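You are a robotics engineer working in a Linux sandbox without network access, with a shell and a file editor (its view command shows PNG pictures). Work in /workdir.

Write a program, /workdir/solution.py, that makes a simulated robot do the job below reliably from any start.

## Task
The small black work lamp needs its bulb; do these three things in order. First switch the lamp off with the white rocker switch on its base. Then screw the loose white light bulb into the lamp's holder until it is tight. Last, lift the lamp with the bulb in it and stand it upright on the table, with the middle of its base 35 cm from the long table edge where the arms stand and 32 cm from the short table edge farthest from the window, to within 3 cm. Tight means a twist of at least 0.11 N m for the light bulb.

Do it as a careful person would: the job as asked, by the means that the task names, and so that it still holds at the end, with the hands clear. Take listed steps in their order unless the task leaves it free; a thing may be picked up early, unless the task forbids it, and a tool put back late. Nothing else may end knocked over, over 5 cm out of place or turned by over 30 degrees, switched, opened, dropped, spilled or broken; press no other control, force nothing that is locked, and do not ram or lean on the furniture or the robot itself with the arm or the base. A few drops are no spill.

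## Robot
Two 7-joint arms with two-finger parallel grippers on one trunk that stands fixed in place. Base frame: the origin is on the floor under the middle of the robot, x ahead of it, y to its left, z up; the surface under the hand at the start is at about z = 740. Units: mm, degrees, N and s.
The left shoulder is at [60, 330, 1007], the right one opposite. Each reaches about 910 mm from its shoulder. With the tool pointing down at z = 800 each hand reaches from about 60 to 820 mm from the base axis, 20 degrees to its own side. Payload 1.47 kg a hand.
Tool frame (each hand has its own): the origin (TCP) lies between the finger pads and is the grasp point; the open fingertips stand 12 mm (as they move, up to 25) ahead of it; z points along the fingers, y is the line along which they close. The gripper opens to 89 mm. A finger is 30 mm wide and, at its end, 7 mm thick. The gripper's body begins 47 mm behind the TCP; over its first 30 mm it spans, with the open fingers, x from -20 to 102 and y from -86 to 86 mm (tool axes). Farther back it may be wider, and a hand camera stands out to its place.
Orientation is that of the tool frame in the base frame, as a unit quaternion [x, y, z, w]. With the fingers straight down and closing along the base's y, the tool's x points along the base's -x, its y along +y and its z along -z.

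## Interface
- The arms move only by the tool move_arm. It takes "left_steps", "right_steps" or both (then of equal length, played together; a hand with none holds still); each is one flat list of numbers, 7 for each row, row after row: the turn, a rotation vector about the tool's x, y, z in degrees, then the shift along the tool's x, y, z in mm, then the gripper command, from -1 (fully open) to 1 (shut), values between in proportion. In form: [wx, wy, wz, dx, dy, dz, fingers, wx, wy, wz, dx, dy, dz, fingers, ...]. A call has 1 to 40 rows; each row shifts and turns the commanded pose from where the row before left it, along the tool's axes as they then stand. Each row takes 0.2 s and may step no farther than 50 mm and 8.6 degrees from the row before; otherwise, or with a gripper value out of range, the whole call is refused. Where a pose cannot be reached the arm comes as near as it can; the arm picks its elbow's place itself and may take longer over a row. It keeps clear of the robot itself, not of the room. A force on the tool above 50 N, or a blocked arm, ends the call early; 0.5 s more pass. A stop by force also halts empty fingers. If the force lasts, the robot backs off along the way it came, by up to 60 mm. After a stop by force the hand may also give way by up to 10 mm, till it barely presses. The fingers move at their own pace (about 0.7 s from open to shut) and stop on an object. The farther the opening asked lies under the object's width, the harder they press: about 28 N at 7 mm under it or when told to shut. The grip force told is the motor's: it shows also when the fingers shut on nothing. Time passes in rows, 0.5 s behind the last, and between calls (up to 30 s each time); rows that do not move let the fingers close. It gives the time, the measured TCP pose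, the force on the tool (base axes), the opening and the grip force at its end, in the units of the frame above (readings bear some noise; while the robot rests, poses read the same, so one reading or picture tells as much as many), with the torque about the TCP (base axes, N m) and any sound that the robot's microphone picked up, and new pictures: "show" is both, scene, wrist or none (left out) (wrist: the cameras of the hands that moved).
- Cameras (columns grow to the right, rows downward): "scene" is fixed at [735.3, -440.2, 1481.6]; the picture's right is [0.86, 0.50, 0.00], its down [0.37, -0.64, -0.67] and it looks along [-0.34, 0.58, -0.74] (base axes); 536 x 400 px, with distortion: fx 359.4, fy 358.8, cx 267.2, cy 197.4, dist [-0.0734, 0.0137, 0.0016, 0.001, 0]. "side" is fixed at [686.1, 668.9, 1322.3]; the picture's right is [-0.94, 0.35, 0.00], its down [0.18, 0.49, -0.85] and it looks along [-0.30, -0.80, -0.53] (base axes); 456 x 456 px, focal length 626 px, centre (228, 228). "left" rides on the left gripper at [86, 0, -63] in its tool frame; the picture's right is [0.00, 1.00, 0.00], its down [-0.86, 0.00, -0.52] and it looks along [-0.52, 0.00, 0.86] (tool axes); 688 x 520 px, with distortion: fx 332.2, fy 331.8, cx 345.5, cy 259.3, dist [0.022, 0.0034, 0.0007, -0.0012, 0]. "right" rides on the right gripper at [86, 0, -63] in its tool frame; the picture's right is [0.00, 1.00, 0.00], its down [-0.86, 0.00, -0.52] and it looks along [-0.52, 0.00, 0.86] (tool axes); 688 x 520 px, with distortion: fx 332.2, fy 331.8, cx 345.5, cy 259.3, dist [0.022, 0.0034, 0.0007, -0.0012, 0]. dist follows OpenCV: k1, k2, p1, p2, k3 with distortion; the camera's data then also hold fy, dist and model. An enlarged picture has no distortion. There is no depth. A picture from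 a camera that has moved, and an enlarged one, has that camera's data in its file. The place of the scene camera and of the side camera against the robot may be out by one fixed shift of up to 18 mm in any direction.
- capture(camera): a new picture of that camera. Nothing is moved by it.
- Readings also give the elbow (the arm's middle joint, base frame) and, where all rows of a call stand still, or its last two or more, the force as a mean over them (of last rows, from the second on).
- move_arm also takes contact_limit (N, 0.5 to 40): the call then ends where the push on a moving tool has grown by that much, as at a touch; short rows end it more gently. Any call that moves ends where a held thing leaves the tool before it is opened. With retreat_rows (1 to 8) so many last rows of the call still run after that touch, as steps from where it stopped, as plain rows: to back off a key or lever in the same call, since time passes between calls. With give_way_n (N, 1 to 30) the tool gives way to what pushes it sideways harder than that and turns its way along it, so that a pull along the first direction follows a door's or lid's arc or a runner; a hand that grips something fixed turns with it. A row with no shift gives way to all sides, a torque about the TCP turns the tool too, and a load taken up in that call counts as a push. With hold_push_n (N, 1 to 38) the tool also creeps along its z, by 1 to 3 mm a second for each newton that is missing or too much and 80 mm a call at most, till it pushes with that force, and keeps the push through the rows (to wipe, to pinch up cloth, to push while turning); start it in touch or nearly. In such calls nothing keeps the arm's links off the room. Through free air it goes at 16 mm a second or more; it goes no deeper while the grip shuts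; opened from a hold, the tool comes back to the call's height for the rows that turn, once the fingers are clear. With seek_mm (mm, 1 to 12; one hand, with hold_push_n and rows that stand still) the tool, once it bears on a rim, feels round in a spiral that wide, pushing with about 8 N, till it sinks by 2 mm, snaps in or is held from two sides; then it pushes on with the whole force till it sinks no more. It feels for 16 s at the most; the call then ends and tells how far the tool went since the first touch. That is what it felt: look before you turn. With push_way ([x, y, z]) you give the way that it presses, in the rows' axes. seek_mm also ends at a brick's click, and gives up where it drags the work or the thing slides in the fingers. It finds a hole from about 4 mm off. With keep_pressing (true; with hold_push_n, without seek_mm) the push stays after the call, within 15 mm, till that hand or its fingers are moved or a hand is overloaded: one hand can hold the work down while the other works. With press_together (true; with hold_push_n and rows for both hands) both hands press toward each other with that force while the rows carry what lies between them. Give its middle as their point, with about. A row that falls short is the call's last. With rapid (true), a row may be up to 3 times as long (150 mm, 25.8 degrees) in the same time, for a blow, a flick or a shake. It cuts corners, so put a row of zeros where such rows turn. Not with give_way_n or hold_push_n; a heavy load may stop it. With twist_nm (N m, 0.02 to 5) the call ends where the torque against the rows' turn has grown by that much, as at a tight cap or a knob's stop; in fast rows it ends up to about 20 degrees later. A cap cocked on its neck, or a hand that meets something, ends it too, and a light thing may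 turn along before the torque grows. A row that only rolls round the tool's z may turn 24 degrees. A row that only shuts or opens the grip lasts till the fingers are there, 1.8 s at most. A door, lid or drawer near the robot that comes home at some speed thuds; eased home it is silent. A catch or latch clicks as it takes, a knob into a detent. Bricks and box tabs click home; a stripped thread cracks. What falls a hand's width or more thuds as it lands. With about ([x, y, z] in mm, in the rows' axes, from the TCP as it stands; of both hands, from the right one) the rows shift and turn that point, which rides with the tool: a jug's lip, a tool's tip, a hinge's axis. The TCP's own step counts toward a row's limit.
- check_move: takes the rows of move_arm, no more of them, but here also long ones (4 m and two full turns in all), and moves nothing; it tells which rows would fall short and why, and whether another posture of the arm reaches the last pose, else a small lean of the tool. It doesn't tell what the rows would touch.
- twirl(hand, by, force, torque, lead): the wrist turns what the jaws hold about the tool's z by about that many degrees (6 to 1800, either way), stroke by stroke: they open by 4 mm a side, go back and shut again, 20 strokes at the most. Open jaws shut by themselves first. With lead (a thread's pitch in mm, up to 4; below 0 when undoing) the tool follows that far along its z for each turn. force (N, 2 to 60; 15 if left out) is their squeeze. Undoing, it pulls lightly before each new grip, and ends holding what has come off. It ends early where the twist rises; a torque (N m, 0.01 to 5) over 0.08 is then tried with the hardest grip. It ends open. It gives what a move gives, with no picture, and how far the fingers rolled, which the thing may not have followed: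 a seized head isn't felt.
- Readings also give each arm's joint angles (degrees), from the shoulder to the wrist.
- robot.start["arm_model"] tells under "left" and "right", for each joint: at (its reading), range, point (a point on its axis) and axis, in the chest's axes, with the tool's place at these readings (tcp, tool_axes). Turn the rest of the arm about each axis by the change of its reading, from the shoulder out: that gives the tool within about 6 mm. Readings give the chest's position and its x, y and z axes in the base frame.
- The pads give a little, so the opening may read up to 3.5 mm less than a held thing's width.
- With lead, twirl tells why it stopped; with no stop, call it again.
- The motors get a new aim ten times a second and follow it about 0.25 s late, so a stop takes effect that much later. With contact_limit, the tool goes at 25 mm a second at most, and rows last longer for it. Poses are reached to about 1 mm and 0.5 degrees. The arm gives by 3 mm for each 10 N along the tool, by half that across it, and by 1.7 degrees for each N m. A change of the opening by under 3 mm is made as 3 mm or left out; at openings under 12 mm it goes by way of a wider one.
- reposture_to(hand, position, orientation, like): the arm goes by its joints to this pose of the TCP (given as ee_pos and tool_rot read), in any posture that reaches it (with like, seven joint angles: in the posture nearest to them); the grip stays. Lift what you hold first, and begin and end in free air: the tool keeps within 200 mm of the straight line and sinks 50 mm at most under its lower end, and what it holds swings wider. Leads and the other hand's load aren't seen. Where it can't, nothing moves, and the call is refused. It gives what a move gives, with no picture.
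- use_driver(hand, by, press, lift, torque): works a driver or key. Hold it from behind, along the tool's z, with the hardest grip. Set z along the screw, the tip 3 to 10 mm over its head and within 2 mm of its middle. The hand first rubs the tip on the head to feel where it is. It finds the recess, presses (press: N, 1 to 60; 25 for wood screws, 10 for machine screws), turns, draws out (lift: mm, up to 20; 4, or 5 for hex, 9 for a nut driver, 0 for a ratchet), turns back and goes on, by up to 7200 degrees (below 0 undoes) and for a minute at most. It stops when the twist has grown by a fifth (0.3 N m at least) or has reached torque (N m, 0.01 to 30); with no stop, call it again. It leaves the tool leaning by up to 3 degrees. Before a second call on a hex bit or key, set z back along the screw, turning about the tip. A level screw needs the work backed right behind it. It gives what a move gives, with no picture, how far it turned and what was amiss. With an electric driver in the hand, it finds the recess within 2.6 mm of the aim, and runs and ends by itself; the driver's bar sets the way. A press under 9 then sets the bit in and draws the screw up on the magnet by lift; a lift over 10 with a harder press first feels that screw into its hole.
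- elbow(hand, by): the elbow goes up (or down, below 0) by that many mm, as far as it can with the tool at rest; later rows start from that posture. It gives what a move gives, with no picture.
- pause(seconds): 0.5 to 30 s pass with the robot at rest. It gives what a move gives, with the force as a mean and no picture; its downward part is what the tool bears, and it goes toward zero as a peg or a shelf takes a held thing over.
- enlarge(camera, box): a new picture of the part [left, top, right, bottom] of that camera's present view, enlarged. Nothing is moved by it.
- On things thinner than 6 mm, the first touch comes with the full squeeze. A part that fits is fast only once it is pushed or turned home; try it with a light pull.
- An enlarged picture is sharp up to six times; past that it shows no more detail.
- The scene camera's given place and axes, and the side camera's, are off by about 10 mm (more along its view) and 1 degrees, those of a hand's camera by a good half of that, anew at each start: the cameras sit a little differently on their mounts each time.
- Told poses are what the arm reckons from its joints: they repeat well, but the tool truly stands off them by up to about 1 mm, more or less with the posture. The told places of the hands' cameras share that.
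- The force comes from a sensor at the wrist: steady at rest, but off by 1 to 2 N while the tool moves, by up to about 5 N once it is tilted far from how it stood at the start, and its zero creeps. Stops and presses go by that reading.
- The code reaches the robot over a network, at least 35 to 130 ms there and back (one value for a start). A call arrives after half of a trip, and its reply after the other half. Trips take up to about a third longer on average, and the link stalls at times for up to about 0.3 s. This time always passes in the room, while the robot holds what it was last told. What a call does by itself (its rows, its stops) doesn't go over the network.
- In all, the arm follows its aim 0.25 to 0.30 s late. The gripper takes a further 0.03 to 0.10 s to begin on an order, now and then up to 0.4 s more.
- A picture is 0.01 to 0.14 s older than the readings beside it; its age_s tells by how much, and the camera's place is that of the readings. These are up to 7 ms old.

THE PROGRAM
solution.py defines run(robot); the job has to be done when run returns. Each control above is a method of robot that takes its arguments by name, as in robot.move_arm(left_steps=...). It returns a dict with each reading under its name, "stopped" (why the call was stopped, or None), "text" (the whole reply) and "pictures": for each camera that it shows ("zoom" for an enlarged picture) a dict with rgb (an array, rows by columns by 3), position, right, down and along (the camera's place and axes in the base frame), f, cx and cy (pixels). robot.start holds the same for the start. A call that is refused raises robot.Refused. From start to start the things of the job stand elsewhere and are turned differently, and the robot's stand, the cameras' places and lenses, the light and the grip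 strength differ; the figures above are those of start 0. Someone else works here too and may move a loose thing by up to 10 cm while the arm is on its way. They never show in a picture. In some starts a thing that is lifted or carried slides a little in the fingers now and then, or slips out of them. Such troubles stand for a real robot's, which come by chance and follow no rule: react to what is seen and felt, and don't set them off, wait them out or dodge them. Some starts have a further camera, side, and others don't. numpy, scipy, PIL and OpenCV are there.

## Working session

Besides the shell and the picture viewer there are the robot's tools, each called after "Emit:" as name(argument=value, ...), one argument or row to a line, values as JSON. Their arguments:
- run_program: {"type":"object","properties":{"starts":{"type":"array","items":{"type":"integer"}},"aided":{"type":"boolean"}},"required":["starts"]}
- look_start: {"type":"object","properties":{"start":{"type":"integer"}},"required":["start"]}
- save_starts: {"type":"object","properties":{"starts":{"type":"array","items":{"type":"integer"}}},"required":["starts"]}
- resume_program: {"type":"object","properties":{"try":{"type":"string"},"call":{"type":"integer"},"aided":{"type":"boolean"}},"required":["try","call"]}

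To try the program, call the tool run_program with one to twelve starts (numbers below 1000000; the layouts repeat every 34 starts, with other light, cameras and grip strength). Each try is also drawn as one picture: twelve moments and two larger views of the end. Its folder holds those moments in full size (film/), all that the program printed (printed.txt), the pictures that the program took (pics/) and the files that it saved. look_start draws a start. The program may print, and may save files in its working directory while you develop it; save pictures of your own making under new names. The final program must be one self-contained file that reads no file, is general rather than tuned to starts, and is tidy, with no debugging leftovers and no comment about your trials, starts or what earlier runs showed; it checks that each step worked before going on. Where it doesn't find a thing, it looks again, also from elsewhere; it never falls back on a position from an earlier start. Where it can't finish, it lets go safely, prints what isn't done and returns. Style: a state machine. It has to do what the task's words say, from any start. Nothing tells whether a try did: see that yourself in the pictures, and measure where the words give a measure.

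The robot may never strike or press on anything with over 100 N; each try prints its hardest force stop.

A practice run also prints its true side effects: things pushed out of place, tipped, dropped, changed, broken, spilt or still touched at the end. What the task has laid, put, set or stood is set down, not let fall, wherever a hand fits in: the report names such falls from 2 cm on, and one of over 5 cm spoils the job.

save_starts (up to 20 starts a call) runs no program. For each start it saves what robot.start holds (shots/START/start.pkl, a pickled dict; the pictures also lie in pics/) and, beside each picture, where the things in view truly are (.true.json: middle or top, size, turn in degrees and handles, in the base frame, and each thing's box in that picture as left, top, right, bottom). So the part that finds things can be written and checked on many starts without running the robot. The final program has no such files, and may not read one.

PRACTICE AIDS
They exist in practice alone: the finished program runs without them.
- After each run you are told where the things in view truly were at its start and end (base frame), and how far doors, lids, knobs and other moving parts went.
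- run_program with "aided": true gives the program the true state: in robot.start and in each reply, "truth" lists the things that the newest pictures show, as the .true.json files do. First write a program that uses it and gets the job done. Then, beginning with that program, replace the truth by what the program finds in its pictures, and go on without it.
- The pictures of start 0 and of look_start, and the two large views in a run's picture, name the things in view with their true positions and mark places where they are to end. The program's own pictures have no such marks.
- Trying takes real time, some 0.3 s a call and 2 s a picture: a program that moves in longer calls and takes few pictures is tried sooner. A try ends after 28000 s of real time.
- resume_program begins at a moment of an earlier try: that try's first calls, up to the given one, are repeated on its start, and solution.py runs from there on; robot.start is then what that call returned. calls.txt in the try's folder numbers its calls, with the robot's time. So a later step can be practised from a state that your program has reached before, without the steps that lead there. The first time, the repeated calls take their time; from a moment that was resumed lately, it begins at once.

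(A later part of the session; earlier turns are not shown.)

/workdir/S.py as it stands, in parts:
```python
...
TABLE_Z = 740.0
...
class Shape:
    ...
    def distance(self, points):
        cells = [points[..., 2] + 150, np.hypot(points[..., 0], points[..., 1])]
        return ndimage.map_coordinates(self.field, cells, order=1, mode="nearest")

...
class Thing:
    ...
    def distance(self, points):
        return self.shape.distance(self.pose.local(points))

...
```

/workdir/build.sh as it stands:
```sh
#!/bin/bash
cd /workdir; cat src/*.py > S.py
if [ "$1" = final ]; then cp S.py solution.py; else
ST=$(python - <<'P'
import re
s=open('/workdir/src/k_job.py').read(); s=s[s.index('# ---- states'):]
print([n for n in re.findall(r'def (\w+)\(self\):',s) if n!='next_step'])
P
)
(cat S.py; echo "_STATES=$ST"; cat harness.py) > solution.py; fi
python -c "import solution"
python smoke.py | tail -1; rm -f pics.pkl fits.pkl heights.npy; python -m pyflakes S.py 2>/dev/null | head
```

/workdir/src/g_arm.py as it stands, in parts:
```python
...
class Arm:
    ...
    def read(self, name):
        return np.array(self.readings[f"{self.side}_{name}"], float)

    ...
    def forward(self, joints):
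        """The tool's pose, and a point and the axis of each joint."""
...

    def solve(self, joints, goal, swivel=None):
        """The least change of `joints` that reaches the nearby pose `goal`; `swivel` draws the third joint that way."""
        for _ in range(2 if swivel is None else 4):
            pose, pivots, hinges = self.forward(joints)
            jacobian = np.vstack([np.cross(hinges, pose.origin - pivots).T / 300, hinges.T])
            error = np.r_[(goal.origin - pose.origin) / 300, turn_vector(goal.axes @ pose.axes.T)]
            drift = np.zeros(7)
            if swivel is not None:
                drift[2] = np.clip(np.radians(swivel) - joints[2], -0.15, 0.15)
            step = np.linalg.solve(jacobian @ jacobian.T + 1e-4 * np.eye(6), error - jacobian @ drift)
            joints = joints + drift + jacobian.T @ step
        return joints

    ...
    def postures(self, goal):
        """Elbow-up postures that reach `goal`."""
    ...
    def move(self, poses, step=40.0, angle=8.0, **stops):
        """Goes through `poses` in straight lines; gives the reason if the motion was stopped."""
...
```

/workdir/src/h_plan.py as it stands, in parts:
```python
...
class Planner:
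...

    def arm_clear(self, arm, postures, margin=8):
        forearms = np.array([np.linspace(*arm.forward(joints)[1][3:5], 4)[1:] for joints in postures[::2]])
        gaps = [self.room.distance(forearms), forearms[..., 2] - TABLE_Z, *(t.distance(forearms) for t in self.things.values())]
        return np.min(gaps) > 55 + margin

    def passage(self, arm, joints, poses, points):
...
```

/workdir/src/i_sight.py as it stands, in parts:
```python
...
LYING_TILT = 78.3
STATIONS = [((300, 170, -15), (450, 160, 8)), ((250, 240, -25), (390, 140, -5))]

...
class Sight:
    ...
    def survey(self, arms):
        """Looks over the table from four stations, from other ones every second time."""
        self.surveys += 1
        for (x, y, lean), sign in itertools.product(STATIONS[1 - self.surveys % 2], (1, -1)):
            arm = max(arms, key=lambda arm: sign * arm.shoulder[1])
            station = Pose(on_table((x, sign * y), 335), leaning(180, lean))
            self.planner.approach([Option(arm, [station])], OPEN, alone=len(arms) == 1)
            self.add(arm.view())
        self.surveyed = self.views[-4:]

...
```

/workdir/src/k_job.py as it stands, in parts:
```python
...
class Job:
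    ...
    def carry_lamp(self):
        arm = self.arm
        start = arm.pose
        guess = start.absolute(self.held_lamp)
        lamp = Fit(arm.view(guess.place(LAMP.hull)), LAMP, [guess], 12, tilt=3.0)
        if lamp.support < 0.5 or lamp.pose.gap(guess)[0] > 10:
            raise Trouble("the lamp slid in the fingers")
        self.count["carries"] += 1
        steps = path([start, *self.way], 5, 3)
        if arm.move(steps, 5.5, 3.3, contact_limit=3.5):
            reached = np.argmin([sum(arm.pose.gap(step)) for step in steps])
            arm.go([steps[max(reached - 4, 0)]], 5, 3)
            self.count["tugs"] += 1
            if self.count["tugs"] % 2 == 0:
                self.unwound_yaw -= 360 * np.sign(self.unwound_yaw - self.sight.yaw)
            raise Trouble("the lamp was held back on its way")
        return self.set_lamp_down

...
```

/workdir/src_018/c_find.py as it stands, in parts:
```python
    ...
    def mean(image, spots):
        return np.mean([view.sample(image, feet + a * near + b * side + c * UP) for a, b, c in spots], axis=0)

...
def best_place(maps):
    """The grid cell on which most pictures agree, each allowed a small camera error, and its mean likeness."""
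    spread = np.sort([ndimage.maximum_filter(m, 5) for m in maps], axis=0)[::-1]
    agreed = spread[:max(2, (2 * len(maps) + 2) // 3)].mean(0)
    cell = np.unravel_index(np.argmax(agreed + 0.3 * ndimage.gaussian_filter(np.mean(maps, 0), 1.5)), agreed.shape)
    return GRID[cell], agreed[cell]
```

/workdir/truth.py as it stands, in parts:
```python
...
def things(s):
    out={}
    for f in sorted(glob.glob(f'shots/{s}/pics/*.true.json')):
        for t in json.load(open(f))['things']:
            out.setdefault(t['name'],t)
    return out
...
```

```bash
cd /workdir && cat > ed.py <<'P'
def sub(f,a,b):
    f='/workdir/src/'+f if not f.startswith('/') else f
    s=open(f).read(); assert s.count(a)==1,(f,a,s.count(a)); open(f,'w').write(s.replace(a,b))
P
python - <<'P'
from ed import sub
sub('h_plan.py','''    def arm_clear(self, arm, postures, margin=8):
        forearms = np.array([np.linspace(*arm.forward(joints)[1][3:5], 4)[1:] for joints in postures[::2]])
        gaps = [self.room.distance(forearms), forearms[..., 2] - TABLE_Z, *(t.distance(forearms) for t in self.things.values())]
        return np.min(gaps) > 55 + margin
''','''    def arm_clear(self, arm, postures):
        core = np.array([arm.forearm(joints) for joints in postures[::-2]])
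        return np.min([self.room.distance(core), core[..., 2] - TABLE_Z, *(t.distance(core) for t in self.things.values())]) > 60
''')
sub('g_arm.py','''    def solve(self, joints, goal, swivel=None):''','''    def forearm(self, joints):
        """Points inside the forearm and the wrist's housing, which is wide along the sixth joint's axis."""
        _, pivots, hinges = self.forward(joints)
        back = hinges[4] * np.sign(hinges[4] @ (pivots[3] - pivots[4]))
        return np.array([pivots[4] + along * back + aside * hinges[5] for along in range(0, 300, 60) for aside in (-45, 45)])

    def solve(self, joints, goal, swivel=None):''')
sub('i_sight.py',"STATIONS = [((300, 170, -15), (450, 160, 8)), ((250, 240, -25), (390, 140, -5))]","STATIONS = [((300, 170, -15), (450, 160, 8), (430, 170, 25)), ((290, 200, -5), (400, 240, 14), (480, 150, 22))]")
sub('i_sight.py',"from four stations","from six stations")
sub('i_sight.py',"self.views[-4:]","self.views[-6:]")
sub('c_find.py','''    spread = np.sort([ndimage.maximum_filter(m, 5) for m in maps], axis=0)[::-1]
    agreed = spread[:max(2, (2 * len(maps) + 2) // 3)].mean(0)
''','''    agreed = np.sort([ndimage.maximum_filter(m, 5) for m in maps], axis=0)[-3:].mean(0)
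''')
sub('c_find.py',"The grid cell on which most pictures agree, each allowed a small camera error, and its mean likeness.","The grid cell on which three pictures agree best, each allowed a small camera error, and their mean likeness.")
sub('k_job.py','''        if arm.move(steps, 5.5, 3.3, contact_limit=3.5):''','''        if any(arm.move(steps[k:k + 8], 6.5, 4, contact_limit=3.5) for k in range(0, len(steps), 8)):''')
P
./build.sh; (python pl.py "range(0,34,2)" > /tmp/a2.txt & python pl.py "range(1,34,2)" > /tmp/b2.txt; wait; cat /tmp/a.txt /tmp/b.txt | sort -n | sed 's/ [0-9]*s / /g' > /tmp/o1;  cat /tmp/a2.txt /tmp/b2.txt | sort -n | sed 's/ [0-9]*s / /g' > /tmp/o2; diff /tmp/o1 /tmp/o2 | grep '^>')
```

```text
Not done: switching the lamp off, screwing the bulb in, standing the lamp at its place.
>  8 | press l 1/0 room92 L20/240/302 | pick r 1/0 room66 L20/240/240 | str l 1/0 room58 20/290/140 | carry l 37/48 room55 L55/236>144 w-144 
> 13 | press r 2/1 room23 L40/240/138 | pick r 1/0 room36 L20/240/240 | str r 36/35 room47 20/190/60 | carry l 50/89 room44 L55/226>134 w-168 SHORT16
```

Emit:
run_program(
  starts=[102,104,106,109,113,116,118,121,131,132,134,135],
  aided=true,
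)

```text
start 102: the program ran to its end; ended at 391 s after 187 calls; force stops 0; side effects: none; picture: runs/020_start102/film.png
truly, at the start (base frame, mm): lamp switch middle [586.0, 141.0, 758.0], turned to 10.0 degrees (shut -10.0, open 10.0); work lamp middle [564.0, 130.0, 790.0], turned 112.0 degrees; table corner top [580.0, -70.0, 740.0], turned -90.0 degrees; light bulb middle [550.0, -50.0, 792.0], turned -90.0 degrees; fan speed button middle [767.0, -64.0, 1073.0], slid to -0.0 (shut 0.0, open 2.0); reset button middle [772.0, -87.0, 1074.0], slid to -0.0 (shut 0.0, open 2.0); power button middle [771.0, -33.0, 1073.0], slid to -0.0 (shut 0.0, open 2.0); memory stick middle [577.0, -140.0, 744.0], turned -10.0 degrees; memory stick middle [585.0, -171.0, 744.0], turned -1.0 degrees; memory stick middle [577.0, -201.0, 744.0], turned 8.0 degrees; lamp plug middle [580.0, 234.0, 806.0], turned 0.0 degrees; lamp cord middle [570.0, 170.0, 749.0]; tester switch middle [612.0, -355.0, 771.0], turned to -10.0 degrees (shut -10.0, open 10.0); speed dial middle [614.0, -404.0, 777.0], turned to 0.0 degrees (shut 0.0, open 270.0)
truly, at the end (base frame, mm): lamp switch middle [561.0, -18.0, 758.0], turned to -10.0 degrees (shut -10.0, open 10.0); work lamp middle [580.0, -35.0, 790.0], turned -137.0 degrees; table corner top [580.0, -70.0, 740.0], turned -90.0 degrees; speed dial middle [614.0, -404.0, 777.0], turned to 0.0 degrees (shut 0.0, open 270.0); front spare board slot left latch middle [533.0, -610.0, 796.0], turned to 35.0 degrees (shut 0.0, open 35.0); rear spare board slot left latch middle [547.0, -615.0, 797.0], turned to 0.0 degrees (shut 0.0, open 35.0); tester switch middle [612.0, -355.0, 771.0], turned to -10.0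 degrees (shut -10.0, open 10.0); processor middle [550.0, -515.0, 746.0], turned -82.0 degrees; chip tray middle [550.0, -515.0, 743.0], turned -82.0 degrees; block battery middle [625.0, -452.0, 753.0], turned -90.0 degrees; fan tester middle [625.0, -402.0, 758.0], turned -90.0 degrees; lamp plug middle [580.0, 234.0, 806.0], turned 0.0 degrees; coin cell clip middle [613.0, -631.0, 793.0], turned to 0.0 degrees (shut 0.0, open 35.0); memory module middle [547.0, -685.0, 804.0], turned -90.0 degrees; coin cell middle [625.0, -631.0, 790.0], turned -90.0 degrees; socket plate middle [600.0, -685.0, 792.0], turned to -0.0 degrees (shut 0.0, open 110.0)
truly, parts that move: lamp switch turns from -10 (shut) to 10 (open) degrees: 10 at the start, -10 to 10 on the way, -10 at the end; fan speed button slides from 0 (shut) to 2 (open) mm: -0 at the start, -0 to -0 on the way, -0 at the end; reset button slides from 0 (shut) to 2 (open) mm: -0 at the start, -0 to -0 on the way, -0 at the end; power button slides from 0 (shut) to 2 (open) mm: -0 at the start, -0 to -0 on the way, -0 at the end; tester switch turns from -10 (shut) to 10 (open) degrees: -10 at the start, -10 to -10 on the way, -10 at the end; speed dial turns from 0 (shut) to 270 (open) degrees: 0 at the start, 0 to 0 on the way, 0 at the end; bit case lid turns from 0 (shut) to 150 (open) degrees: -0 at the start, -0 to -0 on the way, -0 at the end; socket plate turns from 0 (shut) to 110 (open) degrees: -0 at the start, -0 to -0 on the way, -0 at the end
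The job is done.

start 104: the program did not end by itself; ended at 395 s after 202 calls; force stops 0; side effects: none; picture: runs/020_start104/film.png
truly, at the start (base frame, mm): lamp switch middle [693.0, 106.0, 758.0], turned to 10.0 degrees (shut -10.0, open 10.0); work lamp middle [671.0, 96.0, 790.0], turned 111.0 degrees; table corner top [630.0, -70.0, 740.0], turned -90.0 degrees; lamp plug middle [630.0, 234.0, 806.0], turned 0.0 degrees; light bulb middle [600.0, -50.0, 792.0], turned -90.0 degrees; memory stick middle [627.0, -140.0, 744.0], turned -10.0 degrees; memory stick middle [627.0, -201.0, 744.0], turned 8.0 degrees; memory stick middle [635.0, -171.0, 744.0], turned -1.0 degrees; lamp cord middle [662.0, 138.0, 749.0]
truly, at the end (base frame, mm): lamp switch middle [691.0, 103.0, 758.0], turned to -10.0 degrees (shut -10.0, open 10.0); work lamp middle [668.0, 94.0, 790.0], turned 106.0 degrees; table corner top [630.0, -70.0, 740.0], turned -90.0 degrees; light bulb middle [668.0, 94.0, 868.0], turned -89.0 degrees; lamp plug middle [630.0, 234.0, 806.0], turned 0.0 degrees; lamp cord middle [661.0, 136.0, 749.0]; bit case lid middle [749.0, 236.0, 759.0], turned to -0.0 degrees (shut 0.0, open 150.0); bit case middle [748.0, 236.0, 748.0], turned -50.0 degrees; memory stick middle [627.0, -140.0, 744.0], turned -10.0 degrees; power button middle [821.0, -33.0, 1073.0], slid to -0.0 (shut 0.0, open 2.0); cable tie middle [815.0, 211.0, 742.0], turned -90.0 degrees; memory stick middle [635.0, -171.0, 744.0], turned -1.0 degrees; fan speed button middle [817.0, -64.0, 1073.0], slid to -0.0 (shut 0.0, open 2.0); reset button middle [822.0, -87.0, 1074.0], slid to -0.0 (shut 0.0, open 2.0); front spare board slot left latch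 middle [583.0, -610.0, 796.0], turned to 35.0 degrees (shut 0.0, open 35.0); memory stick middle [627.0, -201.0, 744.0], turned 8.0 degrees
truly, parts that move: lamp switch turns from -10 (shut) to 10 (open) degrees: 10 at the start, -10 to 10 on the way, -10 at the end; power button slides from 0 (shut) to 2 (open) mm: -0 at the start, -0 to -0 on the way, -0 at the end; fan speed button slides from 0 (shut) to 2 (open) mm: -0 at the start, -0 to -0 on the way, -0 at the end; bit case lid turns from 0 (shut) to 150 (open) degrees: -0 at the start, -0 to -0 on the way, -0 at the end; reset button slides from 0 (shut) to 2 (open) mm: -0 at the start, -0 to -0 on the way, -0 at the end; tester switch turns from -10 (shut) to 10 (open) degrees: -10 at the start, -10 to -10 on the way, -10 at the end; speed dial turns from 0 (shut) to 270 (open) degrees: 0 at the start, 0 to 0 on the way, 0 at the end; socket plate turns from 0 (shut) to 110 (open) degrees: -0 at the start, -0 to -0 on the way, -0 at the end
lift_lamp: reposture_to was refused (it found no way there; nothing moved)

start 106: the program did not end by itself; ended at 60 s after 33 calls; force stops 0; side effects: none; picture: runs/020_start106/film.png
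truly, at the start (base frame, mm): lamp switch middle [512.0, 123.0, 758.0], turned to 10.0 degrees (shut -10.0, open 10.0); work lamp middle [535.0, 131.0, 790.0], turned -75.0 degrees; table corner top [530.0, -20.0, 740.0], turned -90.0 degrees; lamp plug middle [530.0, 284.0, 806.0], turned 0.0 degrees; light bulb middle [500.0, 0.0, 792.0], turned -90.0 degrees; lamp cord middle [468.0, 235.0, 746.0]; reset button middle [722.0, -37.0, 1074.0], slid to -0.0 (shut 0.0, open 2.0); fan speed button middle [717.0, -14.0, 1073.0], slid to -0.0 (shut 0.0, open 2.0); power button middle [721.0, 17.0, 1073.0], slid to -0.0 (shut 0.0, open 2.0); memory stick middle [527.0, -90.0, 744.0], turned -10.0 degrees; memory stick middle [527.0, -151.0, 744.0], turned 8.0 degrees; memory stick middle [535.0, -121.0, 744.0], turned -1.0 degrees; tester switch middle [562.0, -305.0, 771.0], turned to -10.0 degrees (shut -10.0, open 10.0); bit case lid middle [649.0, 286.0, 759.0], turned to -0.0 degrees (shut 0.0, open 150.0); speed dial middle [564.0, -354.0, 777.0], turned to 0.0 degrees (shut 0.0, open 270.0); bit case middle [648.0, 286.0, 748.0], turned -50.0 degrees
truly, at the end (base frame, mm): lamp switch middle [512.0, 123.0, 758.0], turned to 10.0 degrees (shut -10.0, open 10.0); work lamp middle [535.0, 131.0, 790.0], turned -75.0 degrees; table corner top [530.0, -20.0, 740.0], turned -90.0 degrees; light bulb middle [500.0, 0.0, 792.0], turned -90.0 degrees; memory stick middle [527.0, -90.0, 744.0], turned -10.0 degrees; memory stick middle [535.0, -121.0, 744.0], turned -1.0 degrees; memory stick middle [527.0, -151.0, 744.0], turned 8.0 degrees; front spare board slot left latch middle [483.0, -560.0, 796.0], turned to 35.0 degrees (shut 0.0, open 35.0); rear spare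 board slot left latch middle [497.0, -565.0, 797.0], turned to 0.0 degrees (shut 0.0, open 35.0); fan speed button middle [717.0, -14.0, 1073.0], slid to -0.0 (shut 0.0, open 2.0); reset button middle [722.0, -37.0, 1074.0], slid to -0.0 (shut 0.0, open 2.0); power button middle [721.0, 17.0, 1073.0], slid to -0.0 (shut 0.0, open 2.0); speed dial middle [564.0, -354.0, 777.0], turned to 0.0 degrees (shut 0.0, open 270.0); processor middle [500.0, -465.0, 746.0], turned -82.0 degrees; coin cell clip middle [563.0, -581.0, 793.0], turned to 0.0 degrees (shut 0.0, open 35.0); chip tray middle [500.0, -465.0, 743.0], turned -82.0 degrees
truly, parts that move: lamp switch turns from -10 (shut) to 10 (open) degrees: 10 at the start, 10 to 10 on the way, 10 at the end; reset button slides from 0 (shut) to 2 (open) mm: -0 at the start, -0 to -0 on the way, -0 at the end; fan speed button slides from 0 (shut) to 2 (open) mm: -0 at the start, -0 to -0 on the way, -0 at the end; power button slides from 0 (shut) to 2 (open) mm: -0 at the start, -0 to -0 on the way, -0 at the end; tester switch turns from -10 (shut) to 10 (open) degrees: -10 at the start, -10 to -10 on the way, -10 at the end; bit case lid turns from 0 (shut) to 150 (open) degrees: -0 at the start, -0 to -0 on the way, -0 at the end; speed dial turns from 0 (shut) to 270 (open) degrees: 0 at the start, 0 to 0 on the way, 0 at the end; front computer slot left latch turns from 0 (shut) to 35 (open) degrees: 0 at the start, 0 to 0 on the way, 0 at the end

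start 109: the program ran to its end; ended at 417 s after 224 calls; force stops 0; side effects: none; picture: runs/020_start109/film.png
truly, at the start (base frame, mm): lamp switch middle [575.0, 86.0, 758.0], turned to 10.0 degrees (shut -10.0, open 10.0); work lamp middle [599.0, 91.0, 790.0], turned -83.0 degrees; table corner top [530.0, -70.0, 740.0], turned -90.0 degrees; light bulb middle [500.0, -50.0, 792.0], turned -90.0 degrees; lamp plug middle [530.0, 234.0, 806.0], turned 0.0 degrees; reset button middle [722.0, -87.0, 1074.0], slid to -0.0 (shut 0.0, open 2.0); fan speed button middle [717.0, -64.0, 1073.0], slid to -0.0 (shut 0.0, open 2.0); memory stick middle [527.0, -140.0, 744.0], turned -10.0 degrees; memory stick middle [535.0, -171.0, 744.0], turned -1.0 degrees; memory stick middle [527.0, -201.0, 744.0], turned 8.0 degrees; power button middle [721.0, -33.0, 1073.0], slid to -0.0 (shut 0.0, open 2.0); lamp cord middle [498.0, 170.0, 746.0]; front radiator screw middle [778.0, -182.0, 989.0], turned to 720.0 degrees (shut 720.0, open 0.0); tester switch middle [562.0, -355.0, 771.0], turned to -10.0 degrees (shut -10.0, open 10.0); speed dial middle [564.0, -404.0, 777.0], turned to 0.0 degrees (shut 0.0, open 270.0); bit case lid middle [649.0, 236.0, 759.0], turned to -0.0 degrees (shut 0.0, open 150.0)
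truly, at the end (base frame, mm): lamp switch middle [505.0, -33.0, 758.0], turned to -10.0 degrees (shut -10.0, open 10.0); work lamp middle [530.0, -31.0, 790.0], turned -89.0 degrees; table corner top [530.0, -70.0, 740.0], turned -90.0 degrees; speed dial middle [564.0, -404.0, 777.0], turned to 0.0 degrees (shut 0.0, open 270.0); tester switch middle [562.0, -355.0, 771.0], turned to -10.0 degrees (shut -10.0, open 10.0); processor middle [500.0, -515.0, 746.0], turned -82.0 degrees; block battery middle [575.0, -452.0, 753.0], turned -90.0 degrees; chip tray middle [500.0, -515.0, 743.0], turned -82.0 degrees; fan tester middle [575.0, -402.0, 758.0], turned -90.0 degrees; lamp plug middle [530.0, 234.0, 806.0], turned 0.0 degrees; memory module middle [497.0, -685.0, 804.0], turned -90.0 degrees; socket plate middle [550.0, -685.0, 792.0], turned to -0.0 degrees (shut 0.0, open 110.0); spare mainboard middle [555.0, -685.0, 803.0], turned -90.0 degrees; lever catch middle [529.0, -723.0, 795.0], slid to 0.0 (shut 0.0, open 8.0); socket lever middle [548.0, -717.0, 792.0], turned to -0.0 degrees (shut 0.0, open 110.0); mainboard box middle [555.0, -685.0, 762.0], turned -90.0 degrees
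truly, parts that move: lamp switch turns from -10 (shut) to 10 (open) degrees: 10 at the start, -10 to 10 on the way, -10 at the end; reset button slides from 0 (shut) to 2 (open) mm: -0 at the start, -0 to -0 on the way, -0 at the end; fan speed button slides from 0 (shut) to 2 (open) mm: -0 at the start, -0 to -0 on the way, -0 at the end; power button slides from 0 (shut) to 2 (open) mm: -0 at the start, -0 to -0 on the way, -0 at the end; front radiator screw turns from 720 (shut) to 0 (open) degrees: 720 at the start, 720 to 720 on the way, 720 at the end; tester switch turns from -10 (shut) to 10 (open) degrees: -10 at the start, -10 to -10 on the way, -10 at the end; speed dial turns from 0 (shut) to 270 (open) degrees: 0 at the start, 0 to 0 on the way, 0 at the end; bit case lid turns from 0 (shut) to 150 (open) degrees: -0 at the start, -0 to -0 on the way, -0 at the end
The job is done.

start 113: the program ran to its end; ended at 458 s after 177 calls; force stops 0; side effects: none; picture: runs/020_start113/film.png
truly, at the start (base frame, mm): lamp switch middle [619.0, 91.0, 758.0], turned to 10.0 degrees (shut -10.0, open 10.0); work lamp middle [598.0, 104.0, 790.0], turned 54.0 degrees; table corner top [580.0, -20.0, 740.0], turned -90.0 degrees; lamp plug middle [580.0, 284.0, 806.0], turned 0.0 degrees; light bulb middle [550.0, 0.0, 792.0], turned -90.0 degrees; lamp cord middle [557.0, 149.0, 747.0]; memory stick middle [577.0, -151.0, 744.0], turned 8.0 degrees; reset button middle [772.0, -37.0, 1074.0], slid to -0.0 (shut 0.0, open 2.0); fan speed button middle [767.0, -13.0, 1073.0], slid to -0.0 (shut 0.0, open 2.0); memory stick middle [585.0, -120.0, 744.0], turned -1.0 degrees; memory stick middle [577.0, -90.0, 744.0], turned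 -10.0 degrees; power button middle [771.0, 17.0, 1073.0], slid to -0.0 (shut 0.0, open 2.0); tester switch middle [612.0, -305.0, 771.0], turned to -10.0 degrees (shut -10.0, open 10.0); speed dial middle [614.0, -354.0, 777.0], turned to 0.0 degrees (shut 0.0, open 270.0); front radiator screw middle [828.0, -132.0, 989.0], turned to 720.0 degrees (shut 720.0, open 0.0); bit case lid middle [698.0, 286.0, 759.0], turned to -0.0 degrees (shut 0.0, open 150.0)
truly, at the end (base frame, mm): lamp switch middle [555.0, 13.0, 758.0], turned to -10.0 degrees (shut -10.0, open 10.0); work lamp middle [580.0, 16.0, 790.0], turned -89.0 degrees; table corner top [580.0, -20.0, 740.0], turned -90.0 degrees; front spare board slot left latch middle [533.0, -560.0, 796.0], turned to 35.0 degrees (shut 0.0, open 35.0); rear spare board slot left latch middle [547.0, -565.0, 797.0], turned to 0.0 degrees (shut 0.0, open 35.0); lamp plug middle [580.0, 284.0, 806.0], turned 0.0 degrees; processor middle [550.0, -465.0, 746.0], turned -82.0 degrees; chip tray middle [550.0, -465.0, 743.0], turned -82.0 degrees; speed dial middle [614.0, -354.0, 777.0], turned to 0.0 degrees (shut 0.0, open 270.0); memory module middle [547.0, -635.0, 804.0], turned -90.0 degrees; coin cell clip middle [613.0, -581.0, 793.0], turned to 0.0 degrees (shut 0.0, open 35.0); coin cell middle [625.0, -581.0, 790.0], turned -90.0 degrees; block battery middle [625.0, -401.0, 753.0], turned -90.0 degrees; tester switch middle [612.0, -305.0, 771.0], turned to -10.0 degrees (shut -10.0, open 10.0); fan tester middle [625.0, -352.0, 758.0], turned -90.0 degrees; socket plate middle [600.0, -635.0, 792.0], turned to -0.0 degrees (shut 0.0, open 110.0)
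truly, parts that move: lamp switch turns from -10 (shut) to 10 (open) degrees: 10 at the start, -10 to 10 on the way, -10 at the end; reset button slides from 0 (shut) to 2 (open) mm: -0 at the start, -0 to -0 on the way, -0 at the end; fan speed button slides from 0 (shut) to 2 (open) mm: -0 at the start, -0 to -0 on the way, -0 at the end; power button slides from 0 (shut) to 2 (open) mm: -0 at the start, -0 to -0 on the way, -0 at the end; tester switch turns from -10 (shut) to 10 (open) degrees: -10 at the start, -10 to -10 on the way, -10 at the end; speed dial turns from 0 (shut) to 270 (open) degrees: 0 at the start, 0 to 0 on the way, 0 at the end; front radiator screw turns from 720 (shut) to 0 (open) degrees: 720 at the start, 720 to 720 on the way, 720 at the end; bit case lid turns from 0 (shut) to 150 (open) degrees: -0 at the start, -0 to -0 on the way, -0 at the end
The job is done.

start 116: the program ran to its end; ended at 380 s after 164 calls; force stops 0; side effects: none; picture: runs/020_start116/film.png
truly, at the start (base frame, mm): lamp switch middle [564.0, 130.0, 758.0], turned to 10.0 degrees (shut -10.0, open 10.0); work lamp middle [571.0, 107.0, 790.0], turned -168.0 degrees; table corner top [530.0, -20.0, 740.0], turned -90.0 degrees; light bulb middle [500.0, 0.0, 792.0], turned -90.0 degrees; lamp plug middle [530.0, 284.0, 806.0], turned 0.0 degrees; reset button middle [722.0, -37.0, 1074.0], slid to -0.0 (shut 0.0, open 2.0); fan speed button middle [717.0, -14.0, 1073.0], slid to -0.0 (shut 0.0, open 2.0); power button middle [721.0, 17.0, 1073.0], slid to -0.0 (shut 0.0, open 2.0); memory stick middle [527.0, -151.0, 744.0], turned 8.0 degrees; memory stick middle [527.0, -90.0, 744.0], turned -10.0 degrees; memory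 stick middle [535.0, -121.0, 744.0], turned -1.0 degrees; lamp cord middle [541.0, 195.0, 746.0]; tester switch middle [562.0, -305.0, 771.0], turned to -10.0 degrees (shut -10.0, open 10.0); speed dial middle [564.0, -354.0, 777.0], turned to 0.0 degrees (shut 0.0, open 270.0)
truly, at the end (base frame, mm): lamp switch middle [510.0, 32.0, 758.0], turned to -10.0 degrees (shut -10.0, open 10.0); work lamp middle [528.0, 15.0, 790.0], turned -137.0 degrees; table corner top [530.0, -20.0, 740.0], turned -90.0 degrees; lamp plug middle [530.0, 284.0, 806.0], turned 0.0 degrees; speed dial middle [564.0, -354.0, 777.0], turned to 0.0 degrees (shut 0.0, open 270.0); processor middle [500.0, -465.0, 746.0], turned -82.0 degrees; chip tray middle [500.0, -465.0, 743.0], turned -82.0 degrees; memory module middle [497.0, -635.0, 804.0], turned -90.0 degrees; coin cell middle [575.0, -581.0, 790.0], turned -90.0 degrees; block battery middle [575.0, -402.0, 753.0], turned -90.0 degrees; tester switch middle [562.0, -305.0, 771.0], turned to -10.0 degrees (shut -10.0, open 10.0); fan tester middle [575.0, -352.0, 758.0], turned -90.0 degrees; socket plate middle [550.0, -635.0, 792.0], turned to -0.0 degrees (shut 0.0, open 110.0); spare mainboard middle [555.0, -635.0, 803.0], turned -90.0 degrees; lever catch middle [529.0, -673.0, 795.0], slid to 0.0 (shut 0.0, open 8.0); socket lever middle [548.0, -667.0, 792.0], turned to -0.0 degrees (shut 0.0, open 110.0)
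truly, parts that move: lamp switch turns from -10 (shut) to 10 (open) degrees: 10 at the start, -10 to 10 on the way, -10 at the end; reset button slides from 0 (shut) to 2 (open) mm: -0 at the start, -0 to -0 on the way, -0 at the end; fan speed button slides from 0 (shut) to 2 (open) mm: -0 at the start, -0 to -0 on the way, -0 at the end; power button slides from 0 (shut) to 2 (open) mm: -0 at the start, -0 to -0 on the way, -0 at the end; tester switch turns from -10 (shut) to 10 (open) degrees: -10 at the start, -10 to -10 on the way, -10 at the end; speed dial turns from 0 (shut) to 270 (open) degrees: 0 at the start, 0 to 0 on the way, 0 at the end; bit case lid turns from 0 (shut) to 150 (open) degrees: -0 at the start, -0 to -0 on the way, -0 at the end; front computer slot left latch turns from 0 (shut) to 35 (open) degrees: 0 at the start, 0 to 0 on the way, 0 at the end
The job is done.

start 118: the program did not end by itself; ended at 54 s after 33 calls; force stops 0; side effects: none; picture: runs/020_start118/film.png
truly, at the start (base frame, mm): lamp switch middle [619.0, 4.0, 758.0], turned to 10.0 degrees (shut -10.0, open 10.0); work lamp middle [597.0, 16.0, 790.0], turned 57.0 degrees; table corner top [580.0, -120.0, 740.0], turned -90.0 degrees; tester switch middle [612.0, -405.0, 771.0], turned to -10.0 degrees (shut -10.0, open 10.0); speed dial middle [614.0, -454.0, 777.0], turned to 0.0 degrees (shut 0.0, open 270.0); memory stick middle [577.0, -251.0, 744.0], turned 8.0 degrees; front radiator screw middle [828.0, -232.0, 989.0], turned to 720.0 degrees (shut 720.0, open 0.0); reset button middle [772.0, -137.0, 1074.0], slid to -0.0 (shut 0.0, open 2.0); fan tester middle [625.0, -452.0, 758.0], turned -90.0 degrees; memory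 stick middle [585.0, -220.0, 744.0], turned -1.0 degrees; fan speed button middle [767.0, -113.0, 1073.0], slid to -0.0 (shut 0.0, open 2.0); memory stick middle [577.0, -190.0, 744.0], turned -10.0 degrees; light bulb middle [550.0, -100.0, 792.0], turned -90.0 degrees; lamp plug middle [580.0, 184.0, 806.0], turned 0.0 degrees; block battery middle [625.0, -501.0, 753.0], turned -90.0 degrees; power button middle [771.0, -83.0, 1073.0], slid to -0.0 (shut 0.0, open 2.0)
truly, at the end (base frame, mm): lamp switch middle [619.0, 4.0, 758.0], turned to 10.0 degrees (shut -10.0, open 10.0); work lamp middle [597.0, 16.0, 790.0], turned 57.0 degrees; table corner top [580.0, -120.0, 740.0], turned -90.0 degrees; light bulb middle [550.0, -100.0, 792.0], turned -90.0 degrees; memory stick middle [577.0, -190.0, 744.0], turned -10.0 degrees; memory stick middle [585.0, -220.0, 744.0], turned -1.0 degrees; memory stick middle [577.0, -251.0, 744.0], turned 8.0 degrees; fan speed button middle [767.0, -113.0, 1073.0], slid to -0.0 (shut 0.0, open 2.0); lamp cord middle [556.0, 53.0, 747.0]; reset button middle [772.0, -137.0, 1074.0], slid to -0.0 (shut 0.0, open 2.0); power button middle [771.0, -83.0, 1073.0], slid to -0.0 (shut 0.0, open 2.0); speed dial middle [614.0, -454.0, 777.0], turned to 0.0 degrees (shut 0.0, open 270.0); tester switch middle [612.0, -405.0, 771.0], turned to -10.0 degrees (shut -10.0, open 10.0); front radiator screw middle [828.0, -232.0, 989.0], turned to 720.0 degrees (shut 720.0, open 0.0); fan tester middle [625.0, -452.0, 758.0], turned -90.0 degrees; processor middle [550.0, -565.0, 746.0], turned -82.0 degrees
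truly, parts that move: lamp switch turns from -10 (shut) to 10 (open) degrees: 10 at the start, 10 to 10 on the way, 10 at the end; tester switch turns from -10 (shut) to 10 (open) degrees: -10 at the start, -10 to -10 on the way, -10 at the end; speed dial turns from 0 (shut) to 270 (open) degrees: 0 at the start, 0 to 0 on the way, 0 at the end; front radiator screw turns from 720 (shut) to 0 (open) degrees: 720 at the start, 720 to 720 on the way, 720 at the end; reset button slides from 0 (shut) to 2 (open) mm: -0 at the start, -0 to -0 on the way, -0 at the end; fan speed button slides from 0 (shut) to 2 (open) mm: -0 at the start, -0 to -0 on the way, -0 at the end; power button slides from 0 (shut) to 2 (open) mm: -0 at the start, -0 to -0 on the way, -0 at the end; bit case lid turns from 0 (shut) to 150 (open) degrees: -0 at the start, -0 to -0 on the way, -0 at the end

start 121: the program ran to its end; ended at 507 s after 230 calls; force stops 1, the hardest at 50 N; side effects: none; picture: runs/020_start121/film.png
truly, at the start (base frame, mm): lamp switch middle [581.0, 15.0, 758.0], turned to 10.0 degrees (shut -10.0, open 10.0); work lamp middle [558.0, 25.0, 790.0], turned 63.0 degrees; table corner top [530.0, -120.0, 740.0], turned -90.0 degrees; light bulb middle [500.0, -100.0, 792.0], turned -90.0 degrees; lamp plug middle [530.0, 184.0, 806.0], turned 0.0 degrees; reset button middle [722.0, -137.0, 1074.0], slid to -0.0 (shut 0.0, open 2.0); fan speed button middle [717.0, -114.0, 1073.0], slid to -0.0 (shut 0.0, open 2.0); memory stick middle [527.0, -190.0, 744.0], turned -10.0 degrees; memory stick middle [535.0, -221.0, 744.0], turned -1.0 degrees; memory stick middle [527.0, -251.0, 744.0], turned 8.0 degrees; power button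 middle [721.0, -83.0, 1073.0], slid to -0.0 (shut 0.0, open 2.0); lamp cord middle [514.0, 54.0, 747.0]; bit case lid middle [649.0, 186.0, 759.0], turned to -0.0 degrees (shut 0.0, open 150.0); tester switch middle [562.0, -405.0, 771.0], turned to -10.0 degrees (shut -10.0, open 10.0); bit case middle [648.0, 186.0, 748.0], turned -50.0 degrees; speed dial middle [564.0, -454.0, 777.0], turned to 0.0 degrees (shut 0.0, open 270.0)
truly, at the end (base frame, mm): lamp switch middle [507.0, -87.0, 758.0], turned to -10.0 degrees (shut -10.0, open 10.0); work lamp middle [532.0, -84.0, 790.0], turned -88.0 degrees; table corner top [530.0, -120.0, 740.0], turned -90.0 degrees; speed dial middle [564.0, -454.0, 777.0], turned to 0.0 degrees (shut 0.0, open 270.0); tester switch middle [562.0, -405.0, 771.0], turned to -10.0 degrees (shut -10.0, open 10.0); fan tester middle [575.0, -452.0, 758.0], turned -90.0 degrees; block battery middle [575.0, -502.0, 753.0], turned -90.0 degrees; processor middle [500.0, -565.0, 746.0], turned -82.0 degrees; chip tray middle [500.0, -565.0, 743.0], turned -82.0 degrees; lamp plug middle [530.0, 184.0, 806.0], turned 0.0 degrees; memory stick middle [527.0, -251.0, 744.0], turned 8.0 degrees; coin cell clip middle [563.0, -681.0, 793.0], turned to 0.0 degrees (shut 0.0, open 35.0); reset button middle [717.0, -170.0, 1074.0], slid to -0.0 (shut 0.0, open 2.0); front radiator screw middle [783.0, -259.0, 989.0], turned to 720.0 degrees (shut 720.0, open 0.0); coin cell middle [575.0, -681.0, 790.0], turned -90.0 degrees; fan speed button middle [709.0, -147.0, 1073.0], slid to -0.0 (shut 0.0, open 2.0)
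truly, parts that move: lamp switch turns from -10 (shut) to 10 (open) degrees: 10 at the start, -10 to 10 on the way, -10 at the end; reset button slides from 0 (shut) to 2 (open) mm: -0 at the start, -0 to -0 on the way, -0 at the end; fan speed button slides from 0 (shut) to 2 (open) mm: -0 at the start, -0 to -0 on the way, -0 at the end; power button slides from 0 (shut) to 2 (open) mm: -0 at the start, -0 to -0 on the way, -0 at the end; bit case lid turns from 0 (shut) to 150 (open) degrees: -0 at the start, -0 to -0 on the way, -0 at the end; tester switch turns from -10 (shut) to 10 (open) degrees: -10 at the start, -10 to -10 on the way, -10 at the end; speed dial turns from 0 (shut) to 270 (open) degrees: 0 at the start, 0 to 0 on the way, 0 at the end; front radiator rotor turns from 0 (shut) to 360 (open) degrees: -0 at the start, -1.3 to -0 on the way, -1.3 at the end
inspect_lamp: the left hand did not get there (out of reach)
survey: the right hand did not get there (out of reach)
The job is done.

start 131: the program ran to its end; ended at 502 s after 308 calls; force stops 0; side effects: none; picture: runs/020_start131/film.png
truly, at the start (base frame, mm): lamp switch middle [664.0, -32.0, 758.0], turned to 10.0 degrees (shut -10.0, open 10.0); work lamp middle [688.0, -26.0, 790.0], turned -81.0 degrees; table corner top [630.0, -20.0, 740.0], turned -90.0 degrees; lamp plug middle [630.0, 284.0, 806.0], turned 0.0 degrees; light bulb middle [600.0, 0.0, 792.0], turned -90.0 degrees; lamp cord middle [618.0, 146.0, 746.0]; power button middle [821.0, 17.0, 1073.0], slid to -0.0 (shut 0.0, open 2.0); fan speed button middle [817.0, -13.0, 1073.0], slid to -0.0 (shut 0.0, open 2.0); bit case lid middle [748.0, 286.0, 759.0], turned to -0.0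 degrees (shut 0.0, open 150.0); memory stick middle [627.0, -90.0, 744.0], turned -10.0 degrees; memory stick middle [627.0, -151.0, 744.0], turned 8.0 degrees; reset button middle [822.0, -37.0, 1074.0], slid to -0.0 (shut 0.0, open 2.0); bit case middle [748.0, 286.0, 748.0], turned -50.0 degrees
truly, at the end (base frame, mm): lamp switch middle [604.0, 16.0, 758.0], turned to -10.0 degrees (shut -10.0, open 10.0); work lamp middle [628.0, 15.0, 790.0], turned -97.0 degrees; table corner top [630.0, -20.0, 740.0], turned -90.0 degrees; front spare board slot left latch middle [583.0, -560.0, 796.0], turned to 35.0 degrees (shut 0.0, open 35.0); rear spare board slot left latch middle [597.0, -565.0, 797.0], turned to 0.0 degrees (shut 0.0, open 35.0); processor middle [600.0, -465.0, 746.0], turned -82.0 degrees; lamp plug middle [630.0, 284.0, 806.0], turned 0.0 degrees; chip tray middle [600.0, -465.0, 743.0], turned -82.0 degrees; memory module middle [597.0, -635.0, 804.0], turned -90.0 degrees; speed dial middle [664.0, -354.0, 777.0], turned to 0.0 degrees (shut 0.0, open 270.0); coin cell clip middle [663.0, -581.0, 793.0], turned to 0.0 degrees (shut 0.0, open 35.0); coin cell middle [675.0, -581.0, 790.0], turned -90.0 degrees; block battery middle [675.0, -401.0, 753.0], turned -90.0 degrees; tester switch middle [662.0, -305.0, 771.0], turned to -10.0 degrees (shut -10.0, open 10.0); socket plate middle [650.0, -635.0, 792.0], turned to -0.0 degrees (shut 0.0, open 110.0); fan tester middle [675.0, -352.0, 758.0], turned -90.0 degrees
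truly, parts that move: lamp switch turns from -10 (shut) to 10 (open) degrees: 10 at the start, -10 to 10 on the way, -10 at the end; power button slides from 0 (shut) to 2 (open) mm: -0 at the start, -0 to -0 on the way, -0 at the end; fan speed button slides from 0 (shut) to 2 (open) mm: -0 at the start, -0 to -0 on the way, -0 at the end; bit case lid turns from 0 (shut) to 150 (open) degrees: -0 at the start, -0 to -0 on the way, -0 at the end; reset button slides from 0 (shut) to 2 (open) mm: -0 at the start, -0 to -0 on the way, -0 at the end; tester switch turns from -10 (shut) to 10 (open) degrees: -10 at the start, -10 to -10 on the way, -10 at the end; speed dial turns from 0 (shut) to 270 (open) degrees: 0 at the start, 0 to 0 on the way, 0 at the end; front radiator screw turns from 720 (shut) to 0 (open) degrees: 720 at the start, 720 to 720 on the way, 720 at the end
The job is done.

start 132: the program ran to its end; ended at 399 s after 172 calls; force stops 0; side effects: none; picture: runs/020_start132/film.png
truly, at the start (base frame, mm): lamp switch middle [563.0, 160.0, 758.0], turned to 10.0 degrees (shut -10.0, open 10.0); work lamp middle [569.0, 136.0, 790.0], turned -170.0 degrees; table corner top [580.0, -70.0, 740.0], turned -90.0 degrees; lamp plug middle [580.0, 234.0, 806.0], turned 0.0 degrees; lamp cord middle [553.0, 193.0, 747.0]; light bulb middle [550.0, -50.0, 792.0], turned -90.0 degrees; fan speed button middle [767.0, -63.0, 1073.0], slid to -0.0 (shut 0.0, open 2.0); reset button middle [772.0, -87.0, 1074.0], slid to -0.0 (shut 0.0, open 2.0); power button middle [771.0, -33.0, 1073.0], slid to -0.0 (shut 0.0, open 2.0); bit case lid middle [698.0, 236.0, 759.0], turned to -0.0 degrees (shut 0.0, open 150.0);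 memory stick middle [577.0, -140.0, 744.0], turned -10.0 degrees; bit case middle [698.0, 236.0, 748.0], turned -50.0 degrees; memory stick middle [585.0, -170.0, 744.0], turned -1.0 degrees; memory stick middle [577.0, -201.0, 744.0], turned 8.0 degrees
truly, at the end (base frame, mm): lamp switch middle [562.0, -18.0, 758.0], turned to -10.0 degrees (shut -10.0, open 10.0); work lamp middle [581.0, -35.0, 790.0], turned -136.0 degrees; table corner top [580.0, -70.0, 740.0], turned -90.0 degrees; speed dial middle [614.0, -404.0, 777.0], turned to 0.0 degrees (shut 0.0, open 270.0); front spare board slot left latch middle [533.0, -610.0, 796.0], turned to 35.0 degrees (shut 0.0, open 35.0); rear spare board slot left latch middle [547.0, -615.0, 797.0], turned to 0.0 degrees (shut 0.0, open 35.0); processor middle [550.0, -515.0, 746.0], turned -82.0 degrees; tester switch middle [612.0, -355.0, 771.0], turned to -10.0 degrees (shut -10.0, open 10.0); chip tray middle [550.0, -515.0, 743.0], turned -82.0 degrees; block battery middle [625.0, -451.0, 753.0], turned -90.0 degrees; fan tester middle [625.0, -402.0, 758.0], turned -90.0 degrees; lamp plug middle [580.0, 234.0, 806.0], turned 0.0 degrees; coin cell clip middle [613.0, -631.0, 793.0], turned to 0.0 degrees (shut 0.0, open 35.0); memory module middle [547.0, -685.0, 804.0], turned -90.0 degrees; coin cell middle [625.0, -631.0, 790.0], turned -90.0 degrees; socket plate middle [600.0, -685.0, 792.0], turned to -0.0 degrees (shut 0.0, open 110.0)
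truly, parts that move: lamp switch turns from -10 (shut) to 10 (open) degrees: 10 at the start, -10 to 10 on the way, -10 at the end; fan speed button slides from 0 (shut) to 2 (open) mm: -0 at the start, -0 to -0 on the way, -0 at the end; reset button slides from 0 (shut) to 2 (open) mm: -0 at the start, -0 to -0 on the way, -0 at the end; power button slides from 0 (shut) to 2 (open) mm: -0 at the start, -0 to -0 on the way, -0 at the end; bit case lid turns from 0 (shut) to 150 (open) degrees: -0 at the start, -0 to -0 on the way, -0 at the end; tester switch turns from -10 (shut) to 10 (open) degrees: -10 at the start, -10 to -10 on the way, -10 at the end; speed dial turns from 0 (shut) to 270 (open) degrees: 0 at the start, 0 to 0 on the way, 0 at the end; front computer slot left latch turns from 0 (shut) to 35 (open) degrees: 0 at the start, 0 to 0 on the way, 0 at the end
The job is done.

start 134: the program ran to its end; ended at 548 s after 305 calls; force stops 0; side effects: none; picture: runs/020_start134/film.png
truly, at the start (base frame, mm): lamp switch middle [628.0, -10.0, 758.0], turned to 10.0 degrees (shut -10.0, open 10.0); work lamp middle [646.0, -27.0, 790.0], turned -137.0 degrees; table corner top [580.0, -70.0, 740.0], turned -90.0 degrees; light bulb middle [550.0, -50.0, 792.0], turned -90.0 degrees; lamp plug middle [580.0, 234.0, 806.0], turned 0.0 degrees; fan speed button middle [767.0, -64.0, 1073.0], slid to -0.0 (shut 0.0, open 2.0); reset button middle [772.0, -87.0, 1074.0], slid to -0.0 (shut 0.0, open 2.0); memory stick middle [577.0, -140.0, 744.0], turned -10.0 degrees; power button middle [771.0, -33.0, 1073.0], slid to -0.0 (shut 0.0, open 2.0); memory stick middle [577.0, -201.0, 744.0], turned 8.0 degrees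; memory stick middle [585.0, -171.0, 744.0], turned -1.0 degrees; lamp cord middle [593.0, 118.0, 746.0]
truly, at the end (base frame, mm): lamp switch middle [561.0, -18.0, 758.0], turned to -10.0 degrees (shut -10.0, open 10.0); work lamp middle [580.0, -35.0, 790.0], turned -137.0 degrees; table corner top [580.0, -70.0, 740.0], turned -90.0 degrees; speed dial middle [614.0, -404.0, 777.0], turned to 0.0 degrees (shut 0.0, open 270.0); processor middle [550.0, -515.0, 746.0], turned -82.0 degrees; tester switch middle [612.0, -355.0, 771.0], turned to -10.0 degrees (shut -10.0, open 10.0); chip tray middle [550.0, -515.0, 743.0], turned -82.0 degrees; block battery middle [625.0, -452.0, 753.0], turned -90.0 degrees; fan tester middle [625.0, -402.0, 758.0], turned -90.0 degrees; lamp plug middle [580.0, 234.0, 806.0], turned 0.0 degrees; coin cell clip middle [613.0, -631.0, 793.0], turned to 0.0 degrees (shut 0.0, open 35.0); memory module middle [547.0, -685.0, 804.0], turned -90.0 degrees; coin cell middle [625.0, -631.0, 790.0], turned -90.0 degrees; socket plate middle [600.0, -685.0, 792.0], turned to -0.0 degrees (shut 0.0, open 110.0); spare mainboard middle [605.0, -685.0, 803.0], turned -90.0 degrees; lever catch middle [579.0, -723.0, 795.0], slid to 0.0 (shut 0.0, open 8.0)
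truly, parts that move: lamp switch turns from -10 (shut) to 10 (open) degrees: 10 at the start, -10 to 10 on the way, -10 at the end; fan speed button slides from 0 (shut) to 2 (open) mm: -0 at the start, -0 to -0 on the way, -0 at the end; reset button slides from 0 (shut) to 2 (open) mm: -0 at the start, -0 to -0 on the way, -0 at the end; power button slides from 0 (shut) to 2 (open) mm: -0 at the start, -0 to -0 on the way, -0 at the end; bit case lid turns from 0 (shut) to 150 (open) degrees: -0 at the start, -0 to -0 on the way, -0 at the end; tester switch turns from -10 (shut) to 10 (open) degrees: -10 at the start, -10 to -10 on the way, -10 at the end; speed dial turns from 0 (shut) to 270 (open) degrees: 0 at the start, 0 to 0 on the way, 0 at the end; front radiator rotor turns from 0 (shut) to 360 (open) degrees: -0 at the start, -0 to -0 on the way, -0 at the end
The job is done.

start 135: the program ran to its end; ended at 389 s after 163 calls; force stops 0; side effects: none; picture: runs/020_start135/film.png
truly, at the start (base frame, mm): lamp switch middle [607.0, 86.0, 758.0], turned to 10.0 degrees (shut -10.0, open 10.0); work lamp middle [588.0, 102.0, 790.0], turned 44.0 degrees; table corner top [630.0, -70.0, 740.0], turned -90.0 degrees; lamp plug middle [630.0, 234.0, 806.0], turned 0.0 degrees; lamp cord middle [566.0, 131.0, 747.0]; light bulb middle [600.0, -50.0, 792.0], turned -90.0 degrees; memory stick middle [627.0, -140.0, 744.0], turned -10.0 degrees; bit case lid middle [749.0, 236.0, 759.0], turned to -0.0 degrees (shut 0.0, open 150.0); fan speed button middle [817.0, -64.0, 1073.0], slid to -0.0 (shut 0.0, open 2.0); reset button middle [822.0, -87.0, 1074.0], slid to -0.0 (shut 0.0, open 2.0); memory stick middle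 [635.0, -171.0, 744.0], turned -1.0 degrees; memory stick middle [627.0, -201.0, 744.0], turned 8.0 degrees
truly, at the end (base frame, mm): lamp switch middle [608.0, -47.0, 758.0], turned to -10.0 degrees (shut -10.0, open 10.0); work lamp middle [630.0, -36.0, 790.0], turned -68.0 degrees; table corner top [630.0, -70.0, 740.0], turned -90.0 degrees; front spare board slot left latch middle [583.0, -610.0, 796.0], turned to 35.0 degrees (shut 0.0, open 35.0); rear spare board slot left latch middle [597.0, -615.0, 797.0], turned to 0.0 degrees (shut 0.0, open 35.0); speed dial middle [664.0, -404.0, 777.0], turned to 0.0 degrees (shut 0.0, open 270.0); processor middle [600.0, -515.0, 746.0], turned -82.0 degrees; chip tray middle [600.0, -515.0, 743.0], turned -82.0 degrees; tester switch middle [662.0, -355.0, 771.0], turned to -10.0 degrees (shut -10.0, open 10.0); block battery middle [675.0, -452.0, 753.0], turned -90.0 degrees; lamp plug middle [630.0, 234.0, 806.0], turned 0.0 degrees; fan tester middle [675.0, -402.0, 758.0], turned -90.0 degrees; memory module middle [597.0, -685.0, 804.0], turned -90.0 degrees; coin cell clip middle [663.0, -631.0, 793.0], turned to 0.0 degrees (shut 0.0, open 35.0); coin cell middle [675.0, -631.0, 790.0], turned -90.0 degrees; spare mainboard middle [655.0, -685.0, 803.0], turned -90.0 degrees
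truly, parts that move: lamp switch turns from -10 (shut) to 10 (open) degrees: 10 at the start, -10 to 10 on the way, -10 at the end; bit case lid turns from 0 (shut) to 150 (open) degrees: -0 at the start, -0 to -0 on the way, -0 at the end; fan speed button slides from 0 (shut) to 2 (open) mm: -0 at the start, -0 to -0 on the way, -0 at the end; reset button slides from 0 (shut) to 2 (open) mm: -0 at the start, -0 to -0 on the way, -0 at the end; power button slides from 0 (shut) to 2 (open) mm: -0 at the start, -0 to -0 on the way, -0 at the end; tester switch turns from -10 (shut) to 10 (open) degrees: -10 at the start, -10 to -10 on the way, -10 at the end; speed dial turns from 0 (shut) to 270 (open) degrees: 0 at the start, 0 to 0 on the way, 0 at the end; case fan rotor turns from 0 (shut) to 360 (open) degrees: -0 at the start, -0 to -0 on the way, -0 at the end
The job is done.
```

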